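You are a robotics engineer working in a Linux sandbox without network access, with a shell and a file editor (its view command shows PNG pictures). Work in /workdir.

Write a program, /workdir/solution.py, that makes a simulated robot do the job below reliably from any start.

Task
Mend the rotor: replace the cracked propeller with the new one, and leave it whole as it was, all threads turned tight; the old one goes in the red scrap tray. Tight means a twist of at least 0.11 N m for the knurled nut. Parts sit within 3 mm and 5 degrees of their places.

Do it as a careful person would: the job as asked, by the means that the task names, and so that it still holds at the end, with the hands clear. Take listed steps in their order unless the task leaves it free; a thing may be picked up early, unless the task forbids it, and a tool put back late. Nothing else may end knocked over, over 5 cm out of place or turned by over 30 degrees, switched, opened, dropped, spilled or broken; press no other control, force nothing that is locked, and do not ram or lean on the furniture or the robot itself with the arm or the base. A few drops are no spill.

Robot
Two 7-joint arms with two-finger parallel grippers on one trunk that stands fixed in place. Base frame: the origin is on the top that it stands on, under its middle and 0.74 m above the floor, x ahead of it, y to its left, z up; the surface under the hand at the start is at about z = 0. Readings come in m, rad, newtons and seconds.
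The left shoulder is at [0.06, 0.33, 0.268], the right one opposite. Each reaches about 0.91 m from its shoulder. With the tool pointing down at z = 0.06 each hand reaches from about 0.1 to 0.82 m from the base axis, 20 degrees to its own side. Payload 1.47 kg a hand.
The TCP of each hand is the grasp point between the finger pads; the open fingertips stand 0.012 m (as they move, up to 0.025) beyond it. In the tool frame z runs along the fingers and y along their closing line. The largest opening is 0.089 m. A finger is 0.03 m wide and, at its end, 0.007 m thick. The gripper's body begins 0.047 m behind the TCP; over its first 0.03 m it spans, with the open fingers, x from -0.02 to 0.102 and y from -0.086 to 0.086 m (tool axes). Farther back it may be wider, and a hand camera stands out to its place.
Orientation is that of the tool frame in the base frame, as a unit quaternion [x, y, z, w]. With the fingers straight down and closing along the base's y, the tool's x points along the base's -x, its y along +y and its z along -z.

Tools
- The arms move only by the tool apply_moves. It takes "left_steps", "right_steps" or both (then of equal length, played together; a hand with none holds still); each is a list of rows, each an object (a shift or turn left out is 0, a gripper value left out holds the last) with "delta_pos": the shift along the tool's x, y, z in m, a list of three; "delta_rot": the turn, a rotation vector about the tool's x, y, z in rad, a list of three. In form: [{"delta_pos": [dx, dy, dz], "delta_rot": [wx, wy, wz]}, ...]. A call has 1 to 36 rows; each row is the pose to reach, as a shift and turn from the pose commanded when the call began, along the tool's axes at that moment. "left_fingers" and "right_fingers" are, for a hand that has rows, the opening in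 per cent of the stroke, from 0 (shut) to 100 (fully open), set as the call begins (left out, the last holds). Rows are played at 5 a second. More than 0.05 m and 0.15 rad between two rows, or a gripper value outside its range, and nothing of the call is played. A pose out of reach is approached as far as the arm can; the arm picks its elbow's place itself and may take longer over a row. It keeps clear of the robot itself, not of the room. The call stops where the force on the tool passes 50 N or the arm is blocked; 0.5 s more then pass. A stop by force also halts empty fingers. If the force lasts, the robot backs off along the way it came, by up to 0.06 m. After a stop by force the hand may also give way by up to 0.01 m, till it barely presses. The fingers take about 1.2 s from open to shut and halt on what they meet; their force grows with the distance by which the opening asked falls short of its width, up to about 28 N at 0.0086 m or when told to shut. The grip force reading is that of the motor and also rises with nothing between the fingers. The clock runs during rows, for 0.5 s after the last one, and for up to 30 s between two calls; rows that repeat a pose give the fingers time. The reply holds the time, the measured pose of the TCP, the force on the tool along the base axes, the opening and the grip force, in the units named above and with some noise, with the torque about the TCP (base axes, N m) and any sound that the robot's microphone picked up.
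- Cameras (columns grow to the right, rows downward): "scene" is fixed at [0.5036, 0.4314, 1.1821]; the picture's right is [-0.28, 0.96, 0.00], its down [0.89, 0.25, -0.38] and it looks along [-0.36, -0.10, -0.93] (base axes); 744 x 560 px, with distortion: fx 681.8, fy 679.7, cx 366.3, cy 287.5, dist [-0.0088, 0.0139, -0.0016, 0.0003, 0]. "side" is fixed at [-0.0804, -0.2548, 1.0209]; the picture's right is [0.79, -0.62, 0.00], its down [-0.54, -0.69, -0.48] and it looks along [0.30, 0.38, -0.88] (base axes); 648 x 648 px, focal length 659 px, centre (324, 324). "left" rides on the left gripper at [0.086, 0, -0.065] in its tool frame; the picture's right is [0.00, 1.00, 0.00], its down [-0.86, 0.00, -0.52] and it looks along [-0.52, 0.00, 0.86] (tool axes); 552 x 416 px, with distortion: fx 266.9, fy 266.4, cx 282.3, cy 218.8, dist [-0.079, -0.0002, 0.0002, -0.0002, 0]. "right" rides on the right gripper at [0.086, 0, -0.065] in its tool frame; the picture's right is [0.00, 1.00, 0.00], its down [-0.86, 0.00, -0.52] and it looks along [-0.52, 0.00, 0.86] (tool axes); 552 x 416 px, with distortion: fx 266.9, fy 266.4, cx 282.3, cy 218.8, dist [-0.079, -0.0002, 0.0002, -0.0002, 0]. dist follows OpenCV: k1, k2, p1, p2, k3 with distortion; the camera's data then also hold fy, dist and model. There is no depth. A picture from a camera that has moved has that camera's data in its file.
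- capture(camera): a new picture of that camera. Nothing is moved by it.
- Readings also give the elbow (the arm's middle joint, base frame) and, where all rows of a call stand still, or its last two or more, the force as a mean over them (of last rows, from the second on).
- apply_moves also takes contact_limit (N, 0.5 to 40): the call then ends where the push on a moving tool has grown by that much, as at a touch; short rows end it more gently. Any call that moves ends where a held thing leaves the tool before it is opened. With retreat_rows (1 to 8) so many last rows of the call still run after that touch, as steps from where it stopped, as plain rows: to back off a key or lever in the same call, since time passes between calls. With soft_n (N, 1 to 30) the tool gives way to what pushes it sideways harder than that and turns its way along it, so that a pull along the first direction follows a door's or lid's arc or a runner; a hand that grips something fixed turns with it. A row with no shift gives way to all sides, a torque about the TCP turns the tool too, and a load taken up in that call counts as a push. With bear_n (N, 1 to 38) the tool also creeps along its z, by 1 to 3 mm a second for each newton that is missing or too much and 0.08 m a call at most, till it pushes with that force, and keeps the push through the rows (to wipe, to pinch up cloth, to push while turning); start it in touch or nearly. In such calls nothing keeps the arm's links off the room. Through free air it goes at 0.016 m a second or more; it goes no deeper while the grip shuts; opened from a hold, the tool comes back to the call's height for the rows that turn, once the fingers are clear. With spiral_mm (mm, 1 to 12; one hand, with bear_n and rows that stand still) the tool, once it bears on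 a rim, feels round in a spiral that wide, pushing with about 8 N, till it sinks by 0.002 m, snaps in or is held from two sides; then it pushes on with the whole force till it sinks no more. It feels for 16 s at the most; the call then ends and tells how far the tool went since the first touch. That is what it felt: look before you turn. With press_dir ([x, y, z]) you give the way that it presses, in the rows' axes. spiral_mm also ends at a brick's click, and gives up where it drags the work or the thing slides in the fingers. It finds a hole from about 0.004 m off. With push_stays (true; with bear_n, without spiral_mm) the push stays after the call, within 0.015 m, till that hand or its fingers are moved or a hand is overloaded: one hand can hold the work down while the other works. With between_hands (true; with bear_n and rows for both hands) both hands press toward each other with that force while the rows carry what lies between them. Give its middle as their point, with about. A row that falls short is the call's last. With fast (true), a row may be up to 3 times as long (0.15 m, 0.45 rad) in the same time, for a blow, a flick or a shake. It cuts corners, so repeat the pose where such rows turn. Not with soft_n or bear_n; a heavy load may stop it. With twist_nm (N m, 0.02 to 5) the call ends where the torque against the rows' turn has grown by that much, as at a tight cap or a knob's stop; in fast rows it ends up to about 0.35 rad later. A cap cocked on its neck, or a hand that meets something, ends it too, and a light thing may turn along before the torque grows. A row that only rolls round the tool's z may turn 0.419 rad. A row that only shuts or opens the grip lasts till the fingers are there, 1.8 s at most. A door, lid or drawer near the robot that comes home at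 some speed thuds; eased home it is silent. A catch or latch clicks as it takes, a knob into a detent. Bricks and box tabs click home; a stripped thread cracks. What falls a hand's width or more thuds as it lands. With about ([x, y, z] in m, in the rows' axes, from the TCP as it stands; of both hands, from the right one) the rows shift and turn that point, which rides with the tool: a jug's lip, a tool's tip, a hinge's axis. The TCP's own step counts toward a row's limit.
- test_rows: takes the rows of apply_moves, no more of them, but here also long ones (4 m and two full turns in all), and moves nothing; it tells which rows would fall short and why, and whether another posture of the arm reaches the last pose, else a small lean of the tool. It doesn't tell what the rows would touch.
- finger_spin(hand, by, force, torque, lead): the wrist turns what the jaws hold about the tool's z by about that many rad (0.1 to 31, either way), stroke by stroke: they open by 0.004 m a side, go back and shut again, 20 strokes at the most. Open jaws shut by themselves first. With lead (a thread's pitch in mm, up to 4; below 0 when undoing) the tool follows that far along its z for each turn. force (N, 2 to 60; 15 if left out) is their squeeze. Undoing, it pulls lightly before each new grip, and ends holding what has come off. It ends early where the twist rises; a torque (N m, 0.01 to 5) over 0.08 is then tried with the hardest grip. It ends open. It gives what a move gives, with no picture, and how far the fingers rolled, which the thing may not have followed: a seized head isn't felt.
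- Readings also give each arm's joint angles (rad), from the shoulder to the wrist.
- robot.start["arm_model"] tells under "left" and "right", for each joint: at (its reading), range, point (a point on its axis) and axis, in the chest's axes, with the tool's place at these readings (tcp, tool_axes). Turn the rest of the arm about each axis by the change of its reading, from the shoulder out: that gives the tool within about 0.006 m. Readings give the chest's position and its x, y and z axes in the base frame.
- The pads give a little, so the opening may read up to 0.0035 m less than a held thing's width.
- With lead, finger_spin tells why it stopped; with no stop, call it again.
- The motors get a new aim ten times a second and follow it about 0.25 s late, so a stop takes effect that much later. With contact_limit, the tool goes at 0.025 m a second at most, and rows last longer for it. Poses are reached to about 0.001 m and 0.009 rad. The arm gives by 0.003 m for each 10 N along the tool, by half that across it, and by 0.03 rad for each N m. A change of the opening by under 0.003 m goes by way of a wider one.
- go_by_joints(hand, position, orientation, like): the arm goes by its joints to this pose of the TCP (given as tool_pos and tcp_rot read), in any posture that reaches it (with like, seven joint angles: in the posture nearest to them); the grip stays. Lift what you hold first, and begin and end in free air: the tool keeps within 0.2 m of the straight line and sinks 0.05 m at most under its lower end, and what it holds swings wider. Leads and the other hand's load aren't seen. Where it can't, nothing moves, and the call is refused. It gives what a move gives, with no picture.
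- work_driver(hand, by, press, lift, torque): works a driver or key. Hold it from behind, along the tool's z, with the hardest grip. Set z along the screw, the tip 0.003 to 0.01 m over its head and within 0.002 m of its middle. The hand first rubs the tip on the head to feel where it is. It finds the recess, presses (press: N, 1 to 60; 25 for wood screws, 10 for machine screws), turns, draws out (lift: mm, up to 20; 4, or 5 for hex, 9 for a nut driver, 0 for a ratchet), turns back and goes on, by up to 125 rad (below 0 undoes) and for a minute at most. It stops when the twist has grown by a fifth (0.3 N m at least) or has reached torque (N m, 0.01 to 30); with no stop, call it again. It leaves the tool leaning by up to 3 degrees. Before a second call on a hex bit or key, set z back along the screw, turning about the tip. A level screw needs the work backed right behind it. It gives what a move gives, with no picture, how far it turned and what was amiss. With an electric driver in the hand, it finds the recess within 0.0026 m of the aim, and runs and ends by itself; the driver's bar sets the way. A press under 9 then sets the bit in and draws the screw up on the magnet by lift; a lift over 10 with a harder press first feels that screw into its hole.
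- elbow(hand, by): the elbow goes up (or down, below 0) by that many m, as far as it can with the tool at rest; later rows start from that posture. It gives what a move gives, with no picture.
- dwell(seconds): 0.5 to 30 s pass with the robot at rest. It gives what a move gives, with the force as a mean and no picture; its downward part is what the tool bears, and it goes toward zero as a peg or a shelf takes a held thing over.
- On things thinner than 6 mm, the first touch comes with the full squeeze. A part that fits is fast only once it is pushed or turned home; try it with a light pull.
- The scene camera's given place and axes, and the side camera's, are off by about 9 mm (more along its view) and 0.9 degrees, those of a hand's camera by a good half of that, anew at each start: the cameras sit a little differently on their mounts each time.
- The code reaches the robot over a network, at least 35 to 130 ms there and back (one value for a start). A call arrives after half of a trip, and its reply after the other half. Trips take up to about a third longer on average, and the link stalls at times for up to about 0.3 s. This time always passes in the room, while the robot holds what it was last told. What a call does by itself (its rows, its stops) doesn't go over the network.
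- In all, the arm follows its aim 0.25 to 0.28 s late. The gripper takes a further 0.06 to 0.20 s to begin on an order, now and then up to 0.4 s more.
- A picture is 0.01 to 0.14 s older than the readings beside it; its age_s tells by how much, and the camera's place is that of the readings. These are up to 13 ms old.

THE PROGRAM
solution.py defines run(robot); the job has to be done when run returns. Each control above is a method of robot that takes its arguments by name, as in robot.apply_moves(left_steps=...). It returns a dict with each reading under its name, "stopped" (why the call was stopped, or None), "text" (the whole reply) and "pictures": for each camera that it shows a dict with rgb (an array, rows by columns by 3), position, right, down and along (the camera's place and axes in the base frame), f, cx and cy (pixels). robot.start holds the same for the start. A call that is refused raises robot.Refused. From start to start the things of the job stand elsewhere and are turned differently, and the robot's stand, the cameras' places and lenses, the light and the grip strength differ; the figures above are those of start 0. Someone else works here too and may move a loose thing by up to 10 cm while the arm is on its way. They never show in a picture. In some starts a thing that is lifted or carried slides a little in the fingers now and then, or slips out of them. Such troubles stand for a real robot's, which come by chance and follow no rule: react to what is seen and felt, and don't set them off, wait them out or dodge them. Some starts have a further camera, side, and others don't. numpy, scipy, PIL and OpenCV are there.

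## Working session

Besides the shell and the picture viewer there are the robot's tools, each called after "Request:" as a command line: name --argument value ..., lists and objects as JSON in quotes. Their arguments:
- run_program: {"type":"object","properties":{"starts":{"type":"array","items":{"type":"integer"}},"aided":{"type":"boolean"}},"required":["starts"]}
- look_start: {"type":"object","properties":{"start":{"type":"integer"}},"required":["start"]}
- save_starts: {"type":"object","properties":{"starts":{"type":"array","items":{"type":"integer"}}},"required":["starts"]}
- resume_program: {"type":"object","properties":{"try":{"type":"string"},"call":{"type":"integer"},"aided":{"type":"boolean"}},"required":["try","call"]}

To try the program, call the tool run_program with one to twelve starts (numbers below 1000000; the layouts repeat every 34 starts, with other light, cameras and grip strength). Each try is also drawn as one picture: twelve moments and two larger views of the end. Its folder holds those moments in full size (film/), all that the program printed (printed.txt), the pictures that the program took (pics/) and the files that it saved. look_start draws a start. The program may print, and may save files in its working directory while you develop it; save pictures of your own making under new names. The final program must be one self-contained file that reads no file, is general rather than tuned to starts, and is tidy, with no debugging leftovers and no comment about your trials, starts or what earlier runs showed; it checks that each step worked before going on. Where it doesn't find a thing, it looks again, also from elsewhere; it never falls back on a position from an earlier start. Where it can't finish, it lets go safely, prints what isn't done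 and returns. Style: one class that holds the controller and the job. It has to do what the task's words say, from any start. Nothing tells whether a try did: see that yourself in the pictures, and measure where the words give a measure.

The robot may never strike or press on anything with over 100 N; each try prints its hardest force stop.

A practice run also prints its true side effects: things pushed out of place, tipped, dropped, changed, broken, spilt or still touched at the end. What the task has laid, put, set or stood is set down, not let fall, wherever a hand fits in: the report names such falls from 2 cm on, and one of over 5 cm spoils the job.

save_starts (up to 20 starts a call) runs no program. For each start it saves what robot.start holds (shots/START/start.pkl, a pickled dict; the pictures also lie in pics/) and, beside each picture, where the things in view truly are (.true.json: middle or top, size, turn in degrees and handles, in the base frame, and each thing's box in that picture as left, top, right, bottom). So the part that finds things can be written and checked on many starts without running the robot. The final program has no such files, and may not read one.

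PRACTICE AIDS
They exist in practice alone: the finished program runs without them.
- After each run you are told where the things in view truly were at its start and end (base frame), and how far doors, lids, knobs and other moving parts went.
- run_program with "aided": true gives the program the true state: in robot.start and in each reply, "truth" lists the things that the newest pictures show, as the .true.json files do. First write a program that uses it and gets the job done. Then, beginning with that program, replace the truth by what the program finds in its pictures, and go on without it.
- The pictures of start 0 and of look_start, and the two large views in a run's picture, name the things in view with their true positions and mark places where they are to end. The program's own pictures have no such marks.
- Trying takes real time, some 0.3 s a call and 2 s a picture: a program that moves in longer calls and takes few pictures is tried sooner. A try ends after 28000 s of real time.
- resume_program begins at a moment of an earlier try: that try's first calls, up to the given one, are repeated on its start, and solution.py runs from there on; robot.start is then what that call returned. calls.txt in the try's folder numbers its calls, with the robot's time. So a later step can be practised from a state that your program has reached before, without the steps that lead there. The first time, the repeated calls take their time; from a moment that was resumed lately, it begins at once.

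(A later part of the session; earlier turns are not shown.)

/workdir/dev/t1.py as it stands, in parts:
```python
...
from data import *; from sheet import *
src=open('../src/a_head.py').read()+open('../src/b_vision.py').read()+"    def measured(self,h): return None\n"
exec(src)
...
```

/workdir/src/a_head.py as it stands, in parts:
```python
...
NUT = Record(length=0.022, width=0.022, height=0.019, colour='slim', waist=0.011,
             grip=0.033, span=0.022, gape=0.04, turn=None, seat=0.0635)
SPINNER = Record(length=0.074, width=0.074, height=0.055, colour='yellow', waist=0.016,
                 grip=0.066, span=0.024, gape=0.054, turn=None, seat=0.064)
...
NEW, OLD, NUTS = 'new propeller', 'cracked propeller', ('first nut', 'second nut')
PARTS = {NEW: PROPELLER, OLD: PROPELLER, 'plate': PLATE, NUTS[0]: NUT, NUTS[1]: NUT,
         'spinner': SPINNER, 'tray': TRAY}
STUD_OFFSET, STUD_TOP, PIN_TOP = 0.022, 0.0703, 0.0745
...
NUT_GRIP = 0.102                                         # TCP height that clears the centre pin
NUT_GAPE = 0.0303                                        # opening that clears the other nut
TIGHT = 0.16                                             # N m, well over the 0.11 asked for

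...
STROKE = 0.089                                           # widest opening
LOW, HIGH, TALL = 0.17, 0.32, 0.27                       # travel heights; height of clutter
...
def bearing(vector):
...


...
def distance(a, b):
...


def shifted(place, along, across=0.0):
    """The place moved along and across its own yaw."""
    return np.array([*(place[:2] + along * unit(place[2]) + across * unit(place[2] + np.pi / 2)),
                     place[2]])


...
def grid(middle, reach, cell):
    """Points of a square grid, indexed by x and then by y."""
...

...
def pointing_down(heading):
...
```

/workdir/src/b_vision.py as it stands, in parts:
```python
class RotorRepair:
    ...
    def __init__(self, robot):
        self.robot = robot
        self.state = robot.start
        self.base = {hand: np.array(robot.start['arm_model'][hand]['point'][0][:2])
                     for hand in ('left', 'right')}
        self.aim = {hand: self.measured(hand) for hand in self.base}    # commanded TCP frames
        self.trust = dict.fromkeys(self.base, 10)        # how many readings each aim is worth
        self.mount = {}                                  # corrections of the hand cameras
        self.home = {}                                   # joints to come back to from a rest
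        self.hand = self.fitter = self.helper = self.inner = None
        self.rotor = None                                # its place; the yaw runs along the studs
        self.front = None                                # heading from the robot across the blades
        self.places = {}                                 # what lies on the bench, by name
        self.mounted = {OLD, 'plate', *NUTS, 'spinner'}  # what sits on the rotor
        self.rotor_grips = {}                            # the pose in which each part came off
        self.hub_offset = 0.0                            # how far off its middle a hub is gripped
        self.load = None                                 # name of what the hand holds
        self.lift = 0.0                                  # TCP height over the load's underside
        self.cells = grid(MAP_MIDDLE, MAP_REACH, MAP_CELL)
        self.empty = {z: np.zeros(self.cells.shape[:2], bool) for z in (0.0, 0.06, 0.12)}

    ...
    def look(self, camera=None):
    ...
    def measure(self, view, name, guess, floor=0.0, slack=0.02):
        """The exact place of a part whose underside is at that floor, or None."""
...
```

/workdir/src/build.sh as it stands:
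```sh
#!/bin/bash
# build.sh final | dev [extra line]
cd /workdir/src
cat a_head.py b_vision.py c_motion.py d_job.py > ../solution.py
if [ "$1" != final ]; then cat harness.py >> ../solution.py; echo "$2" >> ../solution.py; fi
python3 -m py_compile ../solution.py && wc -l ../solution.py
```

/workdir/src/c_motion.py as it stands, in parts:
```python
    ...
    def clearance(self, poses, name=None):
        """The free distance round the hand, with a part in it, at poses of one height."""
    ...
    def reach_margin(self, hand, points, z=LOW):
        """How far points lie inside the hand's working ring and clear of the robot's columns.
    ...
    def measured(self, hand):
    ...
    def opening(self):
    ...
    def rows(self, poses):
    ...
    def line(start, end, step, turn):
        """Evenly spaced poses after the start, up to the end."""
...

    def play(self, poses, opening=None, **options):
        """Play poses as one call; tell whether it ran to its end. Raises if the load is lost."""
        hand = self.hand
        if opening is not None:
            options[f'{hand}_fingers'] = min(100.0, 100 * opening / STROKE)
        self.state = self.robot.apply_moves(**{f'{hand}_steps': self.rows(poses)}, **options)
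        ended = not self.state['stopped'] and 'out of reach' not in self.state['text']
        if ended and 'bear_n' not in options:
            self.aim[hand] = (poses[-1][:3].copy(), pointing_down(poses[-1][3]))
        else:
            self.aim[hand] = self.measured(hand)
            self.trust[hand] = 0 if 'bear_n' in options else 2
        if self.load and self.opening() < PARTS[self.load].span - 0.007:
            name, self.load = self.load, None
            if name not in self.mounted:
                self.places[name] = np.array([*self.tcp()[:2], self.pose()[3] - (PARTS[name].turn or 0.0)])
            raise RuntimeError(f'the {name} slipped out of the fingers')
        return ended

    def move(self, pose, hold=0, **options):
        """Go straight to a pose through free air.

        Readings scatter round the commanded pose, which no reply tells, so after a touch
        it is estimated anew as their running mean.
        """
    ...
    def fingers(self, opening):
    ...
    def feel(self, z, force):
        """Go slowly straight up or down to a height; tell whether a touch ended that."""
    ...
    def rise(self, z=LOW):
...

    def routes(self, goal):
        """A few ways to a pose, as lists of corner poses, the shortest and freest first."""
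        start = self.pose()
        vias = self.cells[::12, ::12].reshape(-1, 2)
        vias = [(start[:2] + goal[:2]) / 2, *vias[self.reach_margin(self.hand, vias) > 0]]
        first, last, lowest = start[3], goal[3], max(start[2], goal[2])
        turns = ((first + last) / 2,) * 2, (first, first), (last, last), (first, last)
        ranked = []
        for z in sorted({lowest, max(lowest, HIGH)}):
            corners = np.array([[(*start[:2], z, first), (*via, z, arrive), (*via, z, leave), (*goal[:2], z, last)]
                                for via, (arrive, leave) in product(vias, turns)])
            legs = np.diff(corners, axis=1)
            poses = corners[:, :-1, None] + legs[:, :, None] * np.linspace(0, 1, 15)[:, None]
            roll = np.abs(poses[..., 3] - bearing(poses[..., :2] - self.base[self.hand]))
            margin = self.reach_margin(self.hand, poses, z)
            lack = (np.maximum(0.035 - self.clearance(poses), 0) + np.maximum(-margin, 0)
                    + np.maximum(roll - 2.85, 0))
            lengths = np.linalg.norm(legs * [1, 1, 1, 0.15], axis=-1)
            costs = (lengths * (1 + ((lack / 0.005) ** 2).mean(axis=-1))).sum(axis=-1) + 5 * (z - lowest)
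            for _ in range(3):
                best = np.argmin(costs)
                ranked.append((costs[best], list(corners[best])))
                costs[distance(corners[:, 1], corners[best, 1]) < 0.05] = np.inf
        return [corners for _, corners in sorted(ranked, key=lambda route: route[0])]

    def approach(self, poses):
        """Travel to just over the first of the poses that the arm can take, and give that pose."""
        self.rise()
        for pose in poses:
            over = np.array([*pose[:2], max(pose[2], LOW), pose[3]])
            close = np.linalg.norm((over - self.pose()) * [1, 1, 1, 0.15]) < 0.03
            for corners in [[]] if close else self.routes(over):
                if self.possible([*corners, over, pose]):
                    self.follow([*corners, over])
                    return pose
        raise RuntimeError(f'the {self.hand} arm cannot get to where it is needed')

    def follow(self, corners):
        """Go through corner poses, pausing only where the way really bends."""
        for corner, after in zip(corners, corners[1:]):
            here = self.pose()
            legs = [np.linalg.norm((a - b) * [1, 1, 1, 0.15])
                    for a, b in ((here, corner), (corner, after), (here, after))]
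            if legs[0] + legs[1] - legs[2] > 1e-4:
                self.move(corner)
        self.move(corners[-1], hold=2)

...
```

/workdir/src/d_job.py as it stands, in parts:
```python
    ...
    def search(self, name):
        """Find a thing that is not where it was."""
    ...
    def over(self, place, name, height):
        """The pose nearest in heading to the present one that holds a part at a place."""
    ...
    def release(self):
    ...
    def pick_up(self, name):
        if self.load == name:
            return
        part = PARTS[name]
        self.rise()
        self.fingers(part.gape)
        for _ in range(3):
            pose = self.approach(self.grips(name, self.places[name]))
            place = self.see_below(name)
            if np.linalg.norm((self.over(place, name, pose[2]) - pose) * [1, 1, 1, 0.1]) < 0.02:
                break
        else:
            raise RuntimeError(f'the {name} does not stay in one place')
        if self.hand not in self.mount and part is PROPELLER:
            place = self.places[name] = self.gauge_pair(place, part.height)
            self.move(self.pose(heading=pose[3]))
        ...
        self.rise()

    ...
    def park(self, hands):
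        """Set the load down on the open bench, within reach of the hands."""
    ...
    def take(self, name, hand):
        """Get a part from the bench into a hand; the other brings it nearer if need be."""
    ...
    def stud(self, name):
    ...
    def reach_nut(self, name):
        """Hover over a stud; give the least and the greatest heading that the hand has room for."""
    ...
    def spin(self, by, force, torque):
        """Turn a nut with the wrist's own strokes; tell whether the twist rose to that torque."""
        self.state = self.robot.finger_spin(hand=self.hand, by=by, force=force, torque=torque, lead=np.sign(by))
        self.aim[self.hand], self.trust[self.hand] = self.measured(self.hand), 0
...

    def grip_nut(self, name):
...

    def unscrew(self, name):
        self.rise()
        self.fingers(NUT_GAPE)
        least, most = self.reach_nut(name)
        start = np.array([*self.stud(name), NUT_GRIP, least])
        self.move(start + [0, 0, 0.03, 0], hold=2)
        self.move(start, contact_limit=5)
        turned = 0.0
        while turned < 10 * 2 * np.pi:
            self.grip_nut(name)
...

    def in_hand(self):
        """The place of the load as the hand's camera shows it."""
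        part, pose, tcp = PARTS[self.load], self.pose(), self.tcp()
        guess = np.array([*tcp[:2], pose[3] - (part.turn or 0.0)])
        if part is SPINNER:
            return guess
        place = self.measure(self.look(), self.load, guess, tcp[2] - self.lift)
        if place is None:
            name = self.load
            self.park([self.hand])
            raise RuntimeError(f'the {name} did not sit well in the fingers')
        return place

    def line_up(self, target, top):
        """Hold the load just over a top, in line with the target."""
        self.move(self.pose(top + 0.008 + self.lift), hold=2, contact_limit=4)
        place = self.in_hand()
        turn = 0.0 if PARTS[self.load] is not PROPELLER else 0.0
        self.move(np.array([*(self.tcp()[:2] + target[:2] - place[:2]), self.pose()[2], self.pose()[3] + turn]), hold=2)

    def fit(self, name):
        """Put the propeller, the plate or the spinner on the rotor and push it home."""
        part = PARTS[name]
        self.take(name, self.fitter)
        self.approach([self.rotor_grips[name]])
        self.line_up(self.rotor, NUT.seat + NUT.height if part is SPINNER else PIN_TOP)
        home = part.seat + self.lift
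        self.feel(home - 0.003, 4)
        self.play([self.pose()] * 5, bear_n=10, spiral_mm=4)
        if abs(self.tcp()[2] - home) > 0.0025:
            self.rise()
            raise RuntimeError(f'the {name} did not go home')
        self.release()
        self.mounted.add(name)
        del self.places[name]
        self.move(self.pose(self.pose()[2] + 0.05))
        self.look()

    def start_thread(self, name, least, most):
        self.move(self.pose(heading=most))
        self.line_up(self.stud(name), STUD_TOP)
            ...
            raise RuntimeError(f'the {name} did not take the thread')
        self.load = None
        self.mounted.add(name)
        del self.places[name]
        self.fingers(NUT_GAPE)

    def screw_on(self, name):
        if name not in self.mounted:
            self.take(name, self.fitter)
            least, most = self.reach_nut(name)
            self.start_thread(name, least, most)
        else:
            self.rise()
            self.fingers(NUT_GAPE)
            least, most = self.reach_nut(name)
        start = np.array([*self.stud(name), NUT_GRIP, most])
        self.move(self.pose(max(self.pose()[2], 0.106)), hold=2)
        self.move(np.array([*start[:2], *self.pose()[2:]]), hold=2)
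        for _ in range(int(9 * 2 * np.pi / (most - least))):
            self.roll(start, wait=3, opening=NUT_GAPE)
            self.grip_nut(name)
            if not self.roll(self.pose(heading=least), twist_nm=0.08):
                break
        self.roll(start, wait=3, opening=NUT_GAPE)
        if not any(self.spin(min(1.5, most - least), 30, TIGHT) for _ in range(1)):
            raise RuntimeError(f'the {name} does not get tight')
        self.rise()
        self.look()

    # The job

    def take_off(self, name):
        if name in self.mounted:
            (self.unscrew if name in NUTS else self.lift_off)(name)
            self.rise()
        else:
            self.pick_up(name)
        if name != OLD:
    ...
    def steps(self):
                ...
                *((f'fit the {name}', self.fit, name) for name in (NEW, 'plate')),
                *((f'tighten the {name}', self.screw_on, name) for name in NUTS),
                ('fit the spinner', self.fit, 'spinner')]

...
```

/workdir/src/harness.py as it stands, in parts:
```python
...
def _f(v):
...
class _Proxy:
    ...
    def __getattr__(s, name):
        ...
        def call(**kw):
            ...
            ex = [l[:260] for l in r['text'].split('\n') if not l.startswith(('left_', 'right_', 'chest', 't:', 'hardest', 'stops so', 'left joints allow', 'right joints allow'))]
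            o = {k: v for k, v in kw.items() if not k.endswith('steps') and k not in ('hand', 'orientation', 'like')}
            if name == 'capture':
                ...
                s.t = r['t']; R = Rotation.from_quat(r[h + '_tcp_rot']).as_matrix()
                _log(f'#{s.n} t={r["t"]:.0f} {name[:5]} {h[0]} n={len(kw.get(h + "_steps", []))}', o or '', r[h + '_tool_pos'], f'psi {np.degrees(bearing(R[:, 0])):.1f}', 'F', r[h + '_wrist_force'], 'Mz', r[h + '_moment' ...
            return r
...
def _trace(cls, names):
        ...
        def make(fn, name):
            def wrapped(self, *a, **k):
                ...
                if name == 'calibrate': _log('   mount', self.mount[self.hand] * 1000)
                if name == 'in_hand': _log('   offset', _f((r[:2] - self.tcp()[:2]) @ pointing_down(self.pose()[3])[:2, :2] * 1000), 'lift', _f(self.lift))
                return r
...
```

```bash
cd /workdir; cat > dev/ed.py <<'E'
import re
def sub(f,a,b):
    f='/workdir/src/'+f; s=open(f).read(); assert s.count(a)==1,(f,a,s.count(a)); open(f,'w').write(s.replace(a,b))
def method(f,name,new):
    """replace a whole method"""
    f='/workdir/src/'+f; s=open(f).read()
    m=re.search(r'(    @staticmethod\n)?    def '+name+r'\(.*?(?=\n\n    (def|@|#) |\n\n    @|\n\n\n|\Z)',s,re.S); assert m,name
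    rest=s[m.end():]
    if not new.strip(): rest=rest[2:]
    open(f,'w').write(s[:m.start()]+new.strip('\n')+(rest if rest else '\n\n'))
E
python3 - <<'E'
import sys; sys.path.insert(0,'dev')
from ed import *
method('c_motion.py','routes','''
    def routes(self, goal):
        """A few ways to a pose, as lists of corner poses, the shortest and freest first."""
        start = self.pose()
        vias = self.cells[::12, ::12].reshape(-1, 2)
        vias = [(start[:2] + goal[:2]) / 2, start[:2], goal[:2], *vias[self.reach_margin(self.hand, vias) > 0]]
        first, last = start[3], goal[3]
        turns = ((first + last) / 2,) * 2, (first, first), (last, last), (first, last)
        ranked = []
        for out, back in product({start[2], max(start[2], HIGH)}, {goal[2], max(goal[2], HIGH)}):
            corners = np.array([[(*start[:2], out, first), (*via, out, arrive), (*via, back, leave),
                                 (*goal[:2], back, last)] for via, (arrive, leave) in product(vias, turns)])
            costs = np.full(len(corners), 3.0 * (out - start[2] + back - goal[2]))
            for leg in range(3):
                poses = np.linspace(corners[:, leg], corners[:, leg + 1], 15, axis=1)
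                roll = np.abs(poses[..., 3] - bearing(poses[..., :2] - self.base[self.hand]))
                lack = (np.maximum(0.035 - self.clearance(poses), 0) + np.maximum(roll - 2.85, 0)
                        + np.maximum(-self.reach_margin(self.hand, poses, poses[..., 2]), 0))
                costs += apart(poses[:, 0], poses[:, -1]) * (1 + ((lack / 0.005) ** 2).mean(axis=1))
            for _ in range(2):
                best = np.argmin(costs)
                ranked.append((costs[best], list(corners[best])))
                costs[distance(corners[:, 1], corners[best, 1]) < 0.05] = np.inf
        return [corners for _, corners in sorted(ranked, key=lambda route: route[0])]
''')
sub('a_head.py','''def shifted(''','''def apart(a, b):
    """How far apart two poses are, a turn counting as a shift of the hand's rim."""
    return np.linalg.norm((a - b) * [1, 1, 1, 0.15], axis=-1)


def shifted(''')
sub('c_motion.py','''            close = np.linalg.norm((over - self.pose()) * [1, 1, 1, 0.15]) < 0.03
            for corners in [[]] if close else self.routes(over):''','''            for corners in [[]] if apart(over, self.pose()) < 0.03 else self.routes(over):''')
sub('c_motion.py','''            legs = [np.linalg.norm((a - b) * [1, 1, 1, 0.15])
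                    for a, b in ((here, corner), (corner, after), (here, after))]
            if legs[0] + legs[1] - legs[2] > 1e-4:''','''            if apart(here, corner) + apart(corner, after) - apart(here, after) > 1e-4:''')
sub('d_job.py','''np.linalg.norm((self.over(place, name, pose[2]) - pose) * [1, 1, 1, 0.1]) < 0.02''','''apart(self.over(place, name, pose[2]), pose) < 0.025''')
method('c_motion.py','play','''
    def play(self, poses, opening=None, **options):
        """Play poses as one call; tell whether it ran to its end. Raises if the load is lost."""
        hand, start = self.hand, self.pose()
        if opening is not None:
            options[f'{hand}_fingers'] = min(100.0, 100 * opening / STROKE)
        self.state = self.robot.apply_moves(**{f'{hand}_steps': self.rows(poses)}, **options)
        text = self.state['text']
        self.sounds += [line for line in text.splitlines() if line.startswith('heard')]
        ended = not self.state['stopped'] and 'out of reach' not in text
        if 'bear_n' in options or not (ended or "on the row's line" in text):
            self.aim[hand] = self.measured(hand)
            self.trust[hand] = 10 if 'now the measured one' in text else 0
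        else:
            path = np.linspace(start, poses[-1], 1000)
            pose = poses[-1] if ended else path[np.argmin(np.linalg.norm(path[:, :3] - self.tcp(), axis=1))]
            self.aim[hand] = (pose[:3].copy(), pointing_down(pose[3]))
        if self.load and self.opening() < PARTS[self.load].span - 0.007:
            name, self.load = self.load, None
            if name not in self.mounted:
                self.places[name] = np.array([*self.tcp()[:2], self.pose()[3] - (PARTS[name].turn or 0.0)])
            raise RuntimeError(f'the {name} slipped out of the fingers')
        return ended
''')
sub('b_vision.py','x','x') if 0 else None
sub('a_head.py','x','x') if 0 else None
s=open('src/b_vision.py').read()
if 'self.sounds' not in s:
    f='a_head.py' if 'self.lift = 0.0' in open('src/a_head.py').read() else 'b_vision.py'
    sub(f,'''        self.cells = grid(''','''        self.turned = dict.fromkeys(NUTS, 0.0)           # how far each nut has been screwed on
        self.sounds = []
        self.cells = grid(''')
method('d_job.py','line_up','''
    def line_up(self, target, top):
        """Hold the load just over a top, in line with the target."""
        self.move(self.pose(top + 0.008 + self.lift), hold=2, contact_limit=4)
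        self.move(self.pose() + [*(target[:2] - self.pose()[:2] - self.in_hand()), 0, 0], hold=2)
''')
method('d_job.py','in_hand','''
    def in_hand(self):
        """How far the load's middle is from the TCP, as the hand's camera shows it."""
        name, part, tcp = self.load, PARTS[self.load], self.tcp()
        if part is SPINNER:                              # its knob is hidden; it centres itself
            return np.zeros(2)
        guess = np.array([*tcp[:2], self.pose()[3] - (part.turn or 0.0)])
        place = self.measure(self.look(), name, guess, tcp[2] - self.lift)
        if place is None:
            self.start_over(f'the {name} did not sit well in the fingers')
        return place[:2] - tcp[:2]

    def start_over(self, reason):
        """Set the load down, so that the next try grips it afresh."""
        self.park([self.hand])
        raise RuntimeError(reason)
''')
sub('harness.py',"_f((r[:2] - self.tcp()[:2]) @","_f(r @")
method('d_job.py','fit','''
    def fit(self, name):
        """Put the propeller, the plate or the spinner on the rotor and push it home."""
        part = PARTS[name]
        self.take(name, self.fitter)
        self.approach([self.rotor_grips[name]])
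        self.line_up(self.rotor, NUT.seat + NUT.height if part is SPINNER else PIN_TOP)
        home, self.sounds = part.seat + self.lift, []
        self.feel(home - 0.004, 4)
        if self.tcp()[2] > home + 0.0015 or part is SPINNER and 'snap' not in str(self.sounds):
            self.play([self.pose()] * 5, bear_n=10, spiral_mm=4)
        if abs(self.tcp()[2] - home) > 0.0025 or part is SPINNER and 'snap' not in str(self.sounds):
            self.feel(self.pose()[2] + 0.035, 25)
            self.start_over(f'the {name} did not go home')
        self.release()
        self.mounted.add(name)
        del self.places[name]
        self.move(self.pose(self.pose()[2] + 0.05))
        self.look()
''')
method('d_job.py','screw_on','''
    def screw_on(self, name):
        """Run a nut down its stud till it seats."""
        if name not in self.mounted:
            self.take(name, self.fitter)
            least, most = self.reach_nut(name)
            self.start_thread(name, least, most)
            self.move(self.pose(0.106), hold=2)
            self.move(np.array([*self.stud(name), *self.pose()[2:]]), hold=2)
        else:
            least, most = self.straddle(name)
        start = np.array([*self.stud(name), NUT_GRIP, most])
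        while self.turned[name] < 1.5 * THREAD:
            self.roll(start, wait=3, opening=NUT_GAPE)
            self.grip_nut(name)
            seated = not self.roll(self.pose(heading=least), twist_nm=0.08)
            self.turned[name] += most - self.pose()[3]
            if seated:
                break
        self.fingers(NUT_GAPE)
        if not 0.7 * THREAD < self.turned[name] < 1.5 * THREAD:
            self.take_off(name)
            raise RuntimeError(f'the {name} did not run down its thread')

    def tighten(self, name):
        least, most = self.straddle(name)
        self.roll(self.pose(heading=most))
        if not self.spin(min(1.5, most - least), 30, TIGHT):
            raise RuntimeError(f'the {name} is not tight yet')
        self.rise()
''')
sub('d_job.py','''        self.load = None
        self.mounted.add(name)
        del self.places[name]
        self.fingers(NUT_GAPE)''','''        self.load, self.turned[name] = None, most - least
        self.mounted.add(name)
        del self.places[name]
        self.fingers(NUT_GAPE)''')
sub('d_job.py','''            self.rise()
            raise RuntimeError(f'the {name} missed its stud')''','''            self.start_over(f'the {name} missed its stud')''')
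sub('d_job.py','''            self.rise()
            raise RuntimeError(f'the {name} did not take the thread')''','''            self.start_over(f'the {name} did not take the thread')''')
sub('d_job.py','''    def unscrew(self, name):
        self.rise()
        self.fingers(NUT_GAPE)
        least, most = self.reach_nut(name)
        start = np.array([*self.stud(name), NUT_GRIP, least])
        self.move(start + [0, 0, 0.03, 0], hold=2)
        self.move(start, contact_limit=5)
        turned = 0.0
''','''    def straddle(self, name):
        """Lower the open fingers round a nut on its stud; give the range of headings."""
        self.rise()
        self.fingers(NUT_GAPE)
        limits = self.reach_nut(name)
        self.move(self.pose(NUT_GRIP + 0.02), hold=2)
        self.move(self.pose(NUT_GRIP), contact_limit=5)
        return limits

    def unscrew(self, name):
        least, most = self.straddle(name)
        start, turned = np.array([*self.stud(name), NUT_GRIP, least]), 0.0
        self.roll(start)
''')
sub('d_job.py','''*((f'tighten the {name}', self.screw_on, name) for name in NUTS),''','''*((f'screw on the {name}', self.screw_on, name) for name in NUTS),
                *((f'tighten the {name}', self.tighten, name) for name in NUTS),''')
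sub('a_head.py','''TIGHT = 0.16 ''','''THREAD = 6 * 2 * np.pi                                   # from a nut's first bite to its seat
TIGHT = 0.16 ''')
sub('d_job.py',"lead=np.sign(by))","lead=1 if by > 0 else -1)")
sub('harness.py',"""            o = {k: v for""","""            ex = [l.replace('the force on the tool changed by as much as was asked; the commanded pose now lies on the row\\'s line, as far along as the tool got', 'touch').replace('the commanded pose is now the measured one', 'c=m').replace('stopped in ', '').replace(' (right hand)', '').replace('the right tool went since the first touch', 'went') for l in ex]
            o = {k.replace('right_fingers', 'f').replace('left_fingers', 'f').replace('contact_limit', 'cl'): round(v, 2) if isinstance(v, float) else v for""")
sub('harness.py',"{name[:5]} {h[0]} n=","{name[:5].replace('apply', '')}{h[0].upper()} n=")
sub('harness.py',"'orientation', 'like')}","'orientation', 'like', 'position')}")
E
src/build.sh dev "TRIES=3"; grep -n "self.sounds\|self.turned" solution.py | head -4
```

```text
1166 ../solution.py
119:        self.turned = dict.fromkeys(NUTS, 0.0)           # how far each nut has been screwed on
120:        self.sounds = []
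473:        self.sounds += [line for line in text.splitlines() if line.startswith('heard')]
941:        home, self.sounds = part.seat + self.lift, []
```

Request:
run_program --starts '[0,1,2,3,4,5,10,19,23,27,29,33]' --aided true

```text
start 0: the program ran to its end; ended at 1123 s after 570 calls; force stops 0; side effects: none; picture: runs/036_start0/film.png
truly, at the start (base frame, m): new propeller middle [0.201, -0.092, 0.007], turned 48.0 degrees; spinner middle [0.195, 0.25, 0.091], turned -90.0 degrees; cracked propeller middle [0.195, 0.25, 0.049], turned -90.0 degrees; red scrap tray top [0.154, 0.679, 0.004], turned -88.0 degrees; rotor leaflet middle [0.468, 0.302, 0.133], turned -70.0 degrees
truly, at the end (base frame, m): new propeller middle [0.195, 0.25, 0.049], turned 90.0 degrees; clamp plate middle [0.195, 0.25, 0.059], turned -90.0 degrees; knurled nut middle [0.195, 0.272, 0.073], turned 37.0 degrees; knurled nut middle [0.195, 0.228, 0.073], turned 37.0 degrees; spinner middle [0.195, 0.25, 0.091], turned -90.0 degrees; cracked propeller middle [0.16, 0.679, 0.011], turned -88.0 degrees; red scrap tray top [0.154, 0.679, 0.004], turned -88.0 degrees; rotor leaflet middle [0.468, 0.302, 0.133], turned -70.0 degrees
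Trying again: the fingers did not shut on the new propeller.
The rotor is mended and the cracked propeller lies in the scrap tray.
calls 570 sim 1123 real 1188 cpu 44

start 1: the program ran to its end; ended at 1118 s after 563 calls; force stops 0; side effects: none; picture: runs/036_start1/film.png
truly, at the start (base frame, m): new propeller middle [0.172, -0.106, 0.007], turned -67.0 degrees; clamp plate middle [0.245, 0.3, 0.059], turned -90.0 degrees; spinner middle [0.245, 0.3, 0.091], turned -90.0 degrees; cracked propeller middle [0.245, 0.3, 0.049], turned -90.0 degrees; red scrap tray top [0.173, 0.689, 0.004], turned -71.0 degrees; rotor leaflet middle [0.496, 0.386, 0.133], turned -80.0 degrees
truly, at the end (base frame, m): new propeller middle [0.245, 0.3, 0.049], turned 90.0 degrees; knurled nut middle [0.245, 0.322, 0.073], turned -21.0 degrees; knurled nut middle [0.245, 0.278, 0.073], turned -21.0 degrees; spinner middle [0.245, 0.3, 0.091], turned -91.0 degrees; cracked propeller middle [0.178, 0.689, 0.011], turned -71.0 degrees; red scrap tray top [0.173, 0.689, 0.004], turned -71.0 degrees; rotor leaflet middle [0.496, 0.386, 0.133], turned -80.0 degrees; scrap tray middle [0.173, 0.689, 0.015], turned -71.0 degrees
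Trying again: the spinner did not go home.
The rotor is mended and the cracked propeller lies in the scrap tray.
calls 563 sim 1118 real 1123 cpu 46

start 2: the program ran to its end; ended at 490 s after 262 calls; force stops 0; side effects: none; picture: runs/036_start2/film.png
truly, at the start (base frame, m): new propeller middle [0.307, -0.076, 0.007], turned -96.0 degrees; clamp plate middle [0.245, 0.3, 0.059], turned -90.0 degrees; spinner middle [0.245, 0.3, 0.091], turned -90.0 degrees; cracked propeller middle [0.245, 0.3, 0.049], turned -90.0 degrees; red scrap tray top [0.284, 0.694, 0.004], turned -76.0 degrees; rotor leaflet middle [0.528, 0.219, 0.133], turned -82.0 degrees; scrap tray middle [0.284, 0.694, 0.015], turned -76.0 degrees
truly, at the end (base frame, m): new propeller middle [0.307, -0.076, 0.007], turned -96.0 degrees; clamp plate middle [0.402, -0.16, 0.004], turned 45.0 degrees; knurled nut middle [0.339, 0.18, 0.01], turned 55.0 degrees; knurled nut middle [0.24, 0.059, 0.01], turned -64.0 degrees; spinner middle [0.42, -0.039, 0.028], turned 180.0 degrees; cracked propeller middle [0.161, 0.059, 0.007], turned -75.0 degrees; red scrap tray top [0.284, 0.694, 0.004], turned -76.0 degrees; notepad middle [0.64, -0.27, 0.004], turned -96.0 degrees
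Trying again: the left arm cannot get to where it is needed.
Trying again: the left arm cannot get to where it is needed.
Stopped: the left arm cannot get to where it is needed. Not done: scrap the cracked propeller; fit the new propeller; fit the plate; screw on the first nut; screw on the second nut; tighten the first nut; tighten the second nut; fit the spinner.
calls 262 sim 488 real 619 cpu 28

start 3: the program ran to its end; ended at 397 s after 228 calls; force stops 0; side effects: none; picture: runs/036_start3/film.png
truly, at the start (base frame, m): new propeller middle [0.273, -0.001, 0.007], turned -111.0 degrees; spinner middle [0.245, 0.25, 0.091], turned -90.0 degrees; cracked propeller middle [0.245, 0.25, 0.049], turned -90.0 degrees; red scrap tray top [0.146, 0.59, 0.004], turned -88.0 degrees; rotor leaflet middle [0.568, 0.166, 0.133], turned -102.0 degrees; scrap tray middle [0.146, 0.59, 0.015], turned -88.0 degrees
truly, at the end (base frame, m): new propeller middle [0.273, -0.001, 0.007], turned -111.0 degrees; clamp plate middle [0.245, 0.25, 0.059], turned -90.0 degrees; knurled nut middle [0.4, 0.187, 0.01], turned 28.0 degrees; knurled nut middle [0.181, 0.143, 0.01], turned 101.0 degrees; spinner middle [0.159, 0.041, 0.028], turned -90.0 degrees; cracked propeller middle [0.245, 0.25, 0.049], turned -90.0 degrees; red scrap tray top [0.146, 0.59, 0.004], turned -88.0 degrees; rotor leaflet middle [0.568, 0.166, 0.133], turned -102.0 degrees
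Trying again: the right arm cannot get to where it is needed.
Trying again: the right arm cannot get to where it is needed.
Stopped: the right arm cannot get to where it is needed. Not done: take off the plate; take off the cracked propeller; scrap the cracked propeller; fit the new propeller; fit the plate; screw on the first nut; screw on the second nut; tighten the first nut; tighten the second nut; fit the spinner.
calls 228 sim 397 real 535 cpu 23

start 4: the program ran to its end; ended at 264 s after 171 calls; force stops 0; side effects: none; picture: runs/036_start4/film.png
truly, at the start (base frame, m): new propeller middle [0.258, -0.077, 0.007], turned 128.0 degrees; spinner middle [0.245, 0.3, 0.091], turned -90.0 degrees; cracked propeller middle [0.245, 0.3, 0.049], turned -90.0 degrees; red scrap tray top [0.157, 0.689, 0.004], turned -99.0 degrees; rotor leaflet middle [0.502, 0.335, 0.133], turned -103.0 degrees
truly, at the end (base frame, m): new propeller middle [0.258, -0.077, 0.007], turned 128.0 degrees; clamp plate middle [0.245, 0.3, 0.059], turned -90.0 degrees; knurled nut middle [0.319, 0.12, 0.01], turned 85.0 degrees; knurled nut middle [0.245, 0.278, 0.073], turned -90.0 degrees; spinner middle [0.4, -0.08, 0.028], turned -60.0 degrees; cracked propeller middle [0.245, 0.3, 0.049], turned -90.0 degrees; red scrap tray top [0.157, 0.689, 0.004], turned -99.0 degrees; rotor leaflet middle [0.502, 0.335, 0.133], turned -103.0 degrees; scrap tray middle [0.157, 0.689, 0.015], turned -99.0 degrees
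Trying again: the right arm cannot get to where it is needed.
Trying again: the right arm cannot get to where it is needed.
Stopped: the right arm cannot get to where it is needed. Not done: take off the second nut; take off the plate; take off the cracked propeller; scrap the cracked propeller; fit the new propeller; fit the plate; screw on the first nut; screw on the second nut; tighten the first nut; tighten the second nut; fit the spinner.
calls 171 sim 264 real 420 cpu 19

start 5: the program ran to its end; ended at 1075 s after 540 calls; force stops 0; side effects: none; picture: runs/036_start5/film.png
truly, at the start (base frame, m): new propeller middle [0.211, -0.042, 0.007], turned 35.0 degrees; spinner middle [0.245, 0.3, 0.091], turned -90.0 degrees; cracked propeller middle [0.245, 0.3, 0.049], turned -90.0 degrees; red scrap tray top [0.264, 0.691, 0.004], turned -98.0 degrees; rotor leaflet middle [0.501, 0.362, 0.133], turned -91.0 degrees; scrap tray middle [0.264, 0.691, 0.015], turned -98.0 degrees
truly, at the end (base frame, m): new propeller middle [0.245, 0.3, 0.049], turned 91.0 degrees; clamp plate middle [0.245, 0.3, 0.059], turned -89.0 degrees; knurled nut middle [0.245, 0.322, 0.073], turned 30.0 degrees; knurled nut middle [0.245, 0.278, 0.073], turned -24.0 degrees; spinner middle [0.245, 0.3, 0.091], turned -90.0 degrees; cracked propeller middle [0.27, 0.69, 0.011], turned -98.0 degrees; red scrap tray top [0.264, 0.691, 0.004], turned -98.0 degrees; rotor leaflet middle [0.501, 0.362, 0.133], turned -91.0 degrees; scrap tray middle [0.264, 0.691, 0.015], turned -98.0 degrees
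The rotor is mended and the cracked propeller lies in the scrap tray.
calls 540 sim 1074 real 1135 cpu 45

start 10: the program ran to its end; ended at 503 s after 269 calls; force stops 0; side effects: none; picture: runs/036_start10/film.png
truly, at the start (base frame, m): new propeller middle [0.197, 0.189, 0.007], turned -12.0 degrees; spinner middle [0.245, 0.3, 0.091], turned -90.0 degrees; cracked propeller middle [0.245, 0.3, 0.049], turned -90.0 degrees; red scrap tray top [0.315, 0.738, 0.004], turned -109.0 degrees; rotor leaflet middle [0.548, 0.239, 0.133], turned -100.0 degrees
truly, at the end (base frame, m): new propeller middle [0.197, 0.189, 0.007], turned -12.0 degrees; clamp plate middle [0.401, -0.16, 0.004], turned 45.0 degrees; knurled nut middle [0.281, -0.019, 0.01], turned -81.0 degrees; knurled nut middle [0.341, 0.1, 0.01], turned -175.0 degrees; spinner middle [0.38, -0.04, 0.028], turned -90.0 degrees; cracked propeller middle [0.161, 0.08, 0.007], turned -15.0 degrees; red scrap tray top [0.315, 0.738, 0.004], turned -109.0 degrees; notepad middle [0.64, -0.27, 0.004], turned -96.0 degrees
Trying again: the left arm cannot get to where it is needed.
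Trying again: the left arm cannot get to where it is needed.
Stopped: the left arm cannot get to where it is needed. Not done: scrap the cracked propeller; fit the new propeller; fit the plate; screw on the first nut; screw on the second nut; tighten the first nut; tighten the second nut; fit the spinner.
calls 269 sim 501 real 624 cpu 29

start 19: the program ran to its end; ended at 482 s after 266 calls; force stops 0; side effects: none; picture: runs/036_start19/film.png
truly, at the start (base frame, m): new propeller middle [0.251, 0.155, 0.007], turned -32.0 degrees; clamp plate middle [0.245, 0.3, 0.059], turned -90.0 degrees; spinner middle [0.245, 0.3, 0.091], turned -90.0 degrees; cracked propeller middle [0.245, 0.3, 0.049], turned -90.0 degrees; red scrap tray top [0.261, 0.738, 0.004], turned -71.0 degrees; rotor leaflet middle [0.57, 0.397, 0.133], turned -87.0 degrees; scrap tray middle [0.261, 0.738, 0.015], turned -71.0 degrees
truly, at the end (base frame, m): new propeller middle [0.251, 0.155, 0.007], turned -32.0 degrees; clamp plate middle [0.381, -0.02, 0.004], turned -135.0 degrees; knurled nut middle [0.461, 0.121, 0.01], turned 160.0 degrees; knurled nut middle [0.46, 0.041, 0.01], turned -108.0 degrees; spinner middle [0.381, 0.2, 0.028], turned -120.0 degrees; cracked propeller middle [0.162, 0.08, 0.007], turned -30.0 degrees; red scrap tray top [0.261, 0.738, 0.004], turned -71.0 degrees; rotor leaflet middle [0.57, 0.397, 0.133], turned -87.0 degrees; notepad middle [0.64, -0.27, 0.004], turned -96.0 degrees
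Trying again: the left arm cannot get to where it is needed.
Trying again: the left arm cannot get to where it is needed.
Stopped: the left arm cannot get to where it is needed. Not done: scrap the cracked propeller; fit the new propeller; fit the plate; screw on the first nut; screw on the second nut; tighten the first nut; tighten the second nut; fit the spinner.
calls 266 sim 480 real 633 cpu 28

start 23: the program ran to its end; ended at 595 s after 357 calls; force stops 0; side effects: none; picture: runs/036_start23/film.png
truly, at the start (base frame, m): new propeller middle [0.189, -0.141, 0.007], turned 95.0 degrees; clamp plate middle [0.195, 0.3, 0.059], turned -90.0 degrees; spinner middle [0.195, 0.3, 0.091], turned -90.0 degrees; cracked propeller middle [0.195, 0.3, 0.049], turned -90.0 degrees; red scrap tray top [0.234, 0.686, 0.004], turned -79.0 degrees; scrap tray middle [0.234, 0.686, 0.015], turned -79.0 degrees
truly, at the end (base frame, m): new propeller middle [0.189, -0.141, 0.007], turned 95.0 degrees; clamp plate middle [0.381, -0.04, 0.004], turned -90.0 degrees; knurled nut middle [0.281, 0.181, 0.01], turned -117.0 degrees; knurled nut middle [0.241, 0.08, 0.01], turned -78.0 degrees; spinner middle [0.441, 0.1, 0.028], turned -75.0 degrees; cracked propeller middle [0.237, 0.686, 0.011], turned -79.0 degrees; red scrap tray top [0.234, 0.686, 0.004], turned -79.0 degrees; scrap tray middle [0.234, 0.686, 0.015], turned -79.0 degrees; notepad middle [0.59, -0.27, 0.004], turned -96.0 degrees; rotor leaflet middle [0.503, 0.41, 0.133], turned -80.0 degrees
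Trying again: the arm was stopped on its way.
Trying again: the arm was stopped on its way.
Trying again: the left arm cannot get to where it is needed.
Trying again: the left arm cannot get to where it is needed.
Stopped: the left arm cannot get to where it is needed. Not done: fit the new propeller; fit the plate; screw on the first nut; screw on the second nut; tighten the first nut; tighten the second nut; fit the spinner.
calls 357 sim 595 real 822 cpu 36

start 27: the program ran to its end; ended at 956 s after 464 calls; force stops 0; side effects: none; picture: runs/036_start27/film.png
truly, at the start (base frame, m): new propeller middle [0.262, -0.384, 0.007], turned -71.0 degrees; spinner middle [0.195, -0.15, 0.091], turned -90.0 degrees; cracked propeller middle [0.195, -0.15, 0.049], turned -90.0 degrees; red scrap tray top [0.223, 0.24, 0.004], turned -102.0 degrees; rotor leaflet middle [0.494, -0.251, 0.133], turned -86.0 degrees
truly, at the end (base frame, m): new propeller middle [0.195, -0.15, 0.049], turned -90.0 degrees; spinner middle [0.195, -0.15, 0.091], turned -90.0 degrees; cracked propeller middle [0.217, 0.24, 0.011], turned -102.0 degrees; red scrap tray top [0.223, 0.24, 0.004], turned -102.0 degrees; rotor leaflet middle [0.494, -0.251, 0.133], turned -86.0 degrees
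The rotor is mended and the cracked propeller lies in the scrap tray.
calls 464 sim 956 real 1109 cpu 37

start 29: the program ran to its end; ended at 497 s after 274 calls; force stops 0; side effects: none; picture: runs/036_start29/film.png
truly, at the start (base frame, m): new propeller middle [0.347, 0.176, 0.007], turned -86.0 degrees; spinner middle [0.245, 0.3, 0.091], turned -90.0 degrees; cracked propeller middle [0.245, 0.3, 0.049], turned -90.0 degrees; red scrap tray top [0.186, 0.706, 0.004], turned -86.0 degrees; rotor leaflet middle [0.546, 0.316, 0.133], turned -100.0 degrees
truly, at the end (base frame, m): new propeller middle [0.347, 0.176, 0.007], turned -86.0 degrees; clamp plate middle [0.441, -0.081, 0.004], turned 75.0 degrees; knurled nut middle [0.44, 0.02, 0.01], turned -95.0 degrees; knurled nut middle [0.281, 0.06, 0.01], turned -111.0 degrees; spinner middle [0.581, 0.018, 0.028], turned -158.0 degrees; cracked propeller middle [0.16, 0.08, 0.007], turned -60.0 degrees; red scrap tray top [0.186, 0.706, 0.004], turned -86.0 degrees; rotor leaflet middle [0.546, 0.316, 0.133], turned -100.0 degrees; notepad middle [0.64, -0.27, 0.004], turned -96.0 degrees
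Trying again: the arm was stopped on its way.
Trying again: the left arm cannot get to where it is needed.
Trying again: the left arm cannot get to where it is needed.
Stopped: the left arm cannot get to where it is needed. Not done: scrap the cracked propeller; fit the new propeller; fit the plate; screw on the first nut; screw on the second nut; tighten the first nut; tighten the second nut; fit the spinner.
calls 274 sim 496 real 637 cpu 30

start 33: the program ran to its end; ended at 752 s after 388 calls; force stops 0; side effects: none; picture: runs/036_start33/film.png
truly, at the start (base frame, m): new propeller middle [0.294, 0.077, 0.007], turned -90.0 degrees; spinner middle [0.195, 0.25, 0.091], turned -90.0 degrees; cracked propeller middle [0.195, 0.25, 0.049], turned -90.0 degrees; red scrap tray top [0.235, 0.648, 0.004], turned -88.0 degrees; rotor leaflet middle [0.48, 0.385, 0.133], turned -106.0 degrees; scrap tray middle [0.235, 0.648, 0.015], turned -88.0 degrees
truly, at the end (base frame, m): new propeller middle [0.195, 0.25, 0.049], turned -90.0 degrees; clamp plate middle [0.195, 0.25, 0.059], turned -90.0 degrees; knurled nut middle [0.286, -0.004, 0.01], turned -76.0 degrees; knurled nut middle [0.36, 0.08, 0.01], turned -47.0 degrees; spinner middle [0.521, 0.001, 0.028], turned -45.0 degrees; cracked propeller middle [0.24, 0.649, 0.011], turned -88.0 degrees; red scrap tray top [0.235, 0.648, 0.004], turned -88.0 degrees
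Trying again: the first nut did not show clearly.
Trying again: the first nut did not show clearly.
Stopped: the first nut did not show clearly. Not done: screw on the first nut; screw on the second nut; tighten the first nut; tighten the second nut; fit the spinner.
calls 388 sim 752 real 915 cpu 38
```

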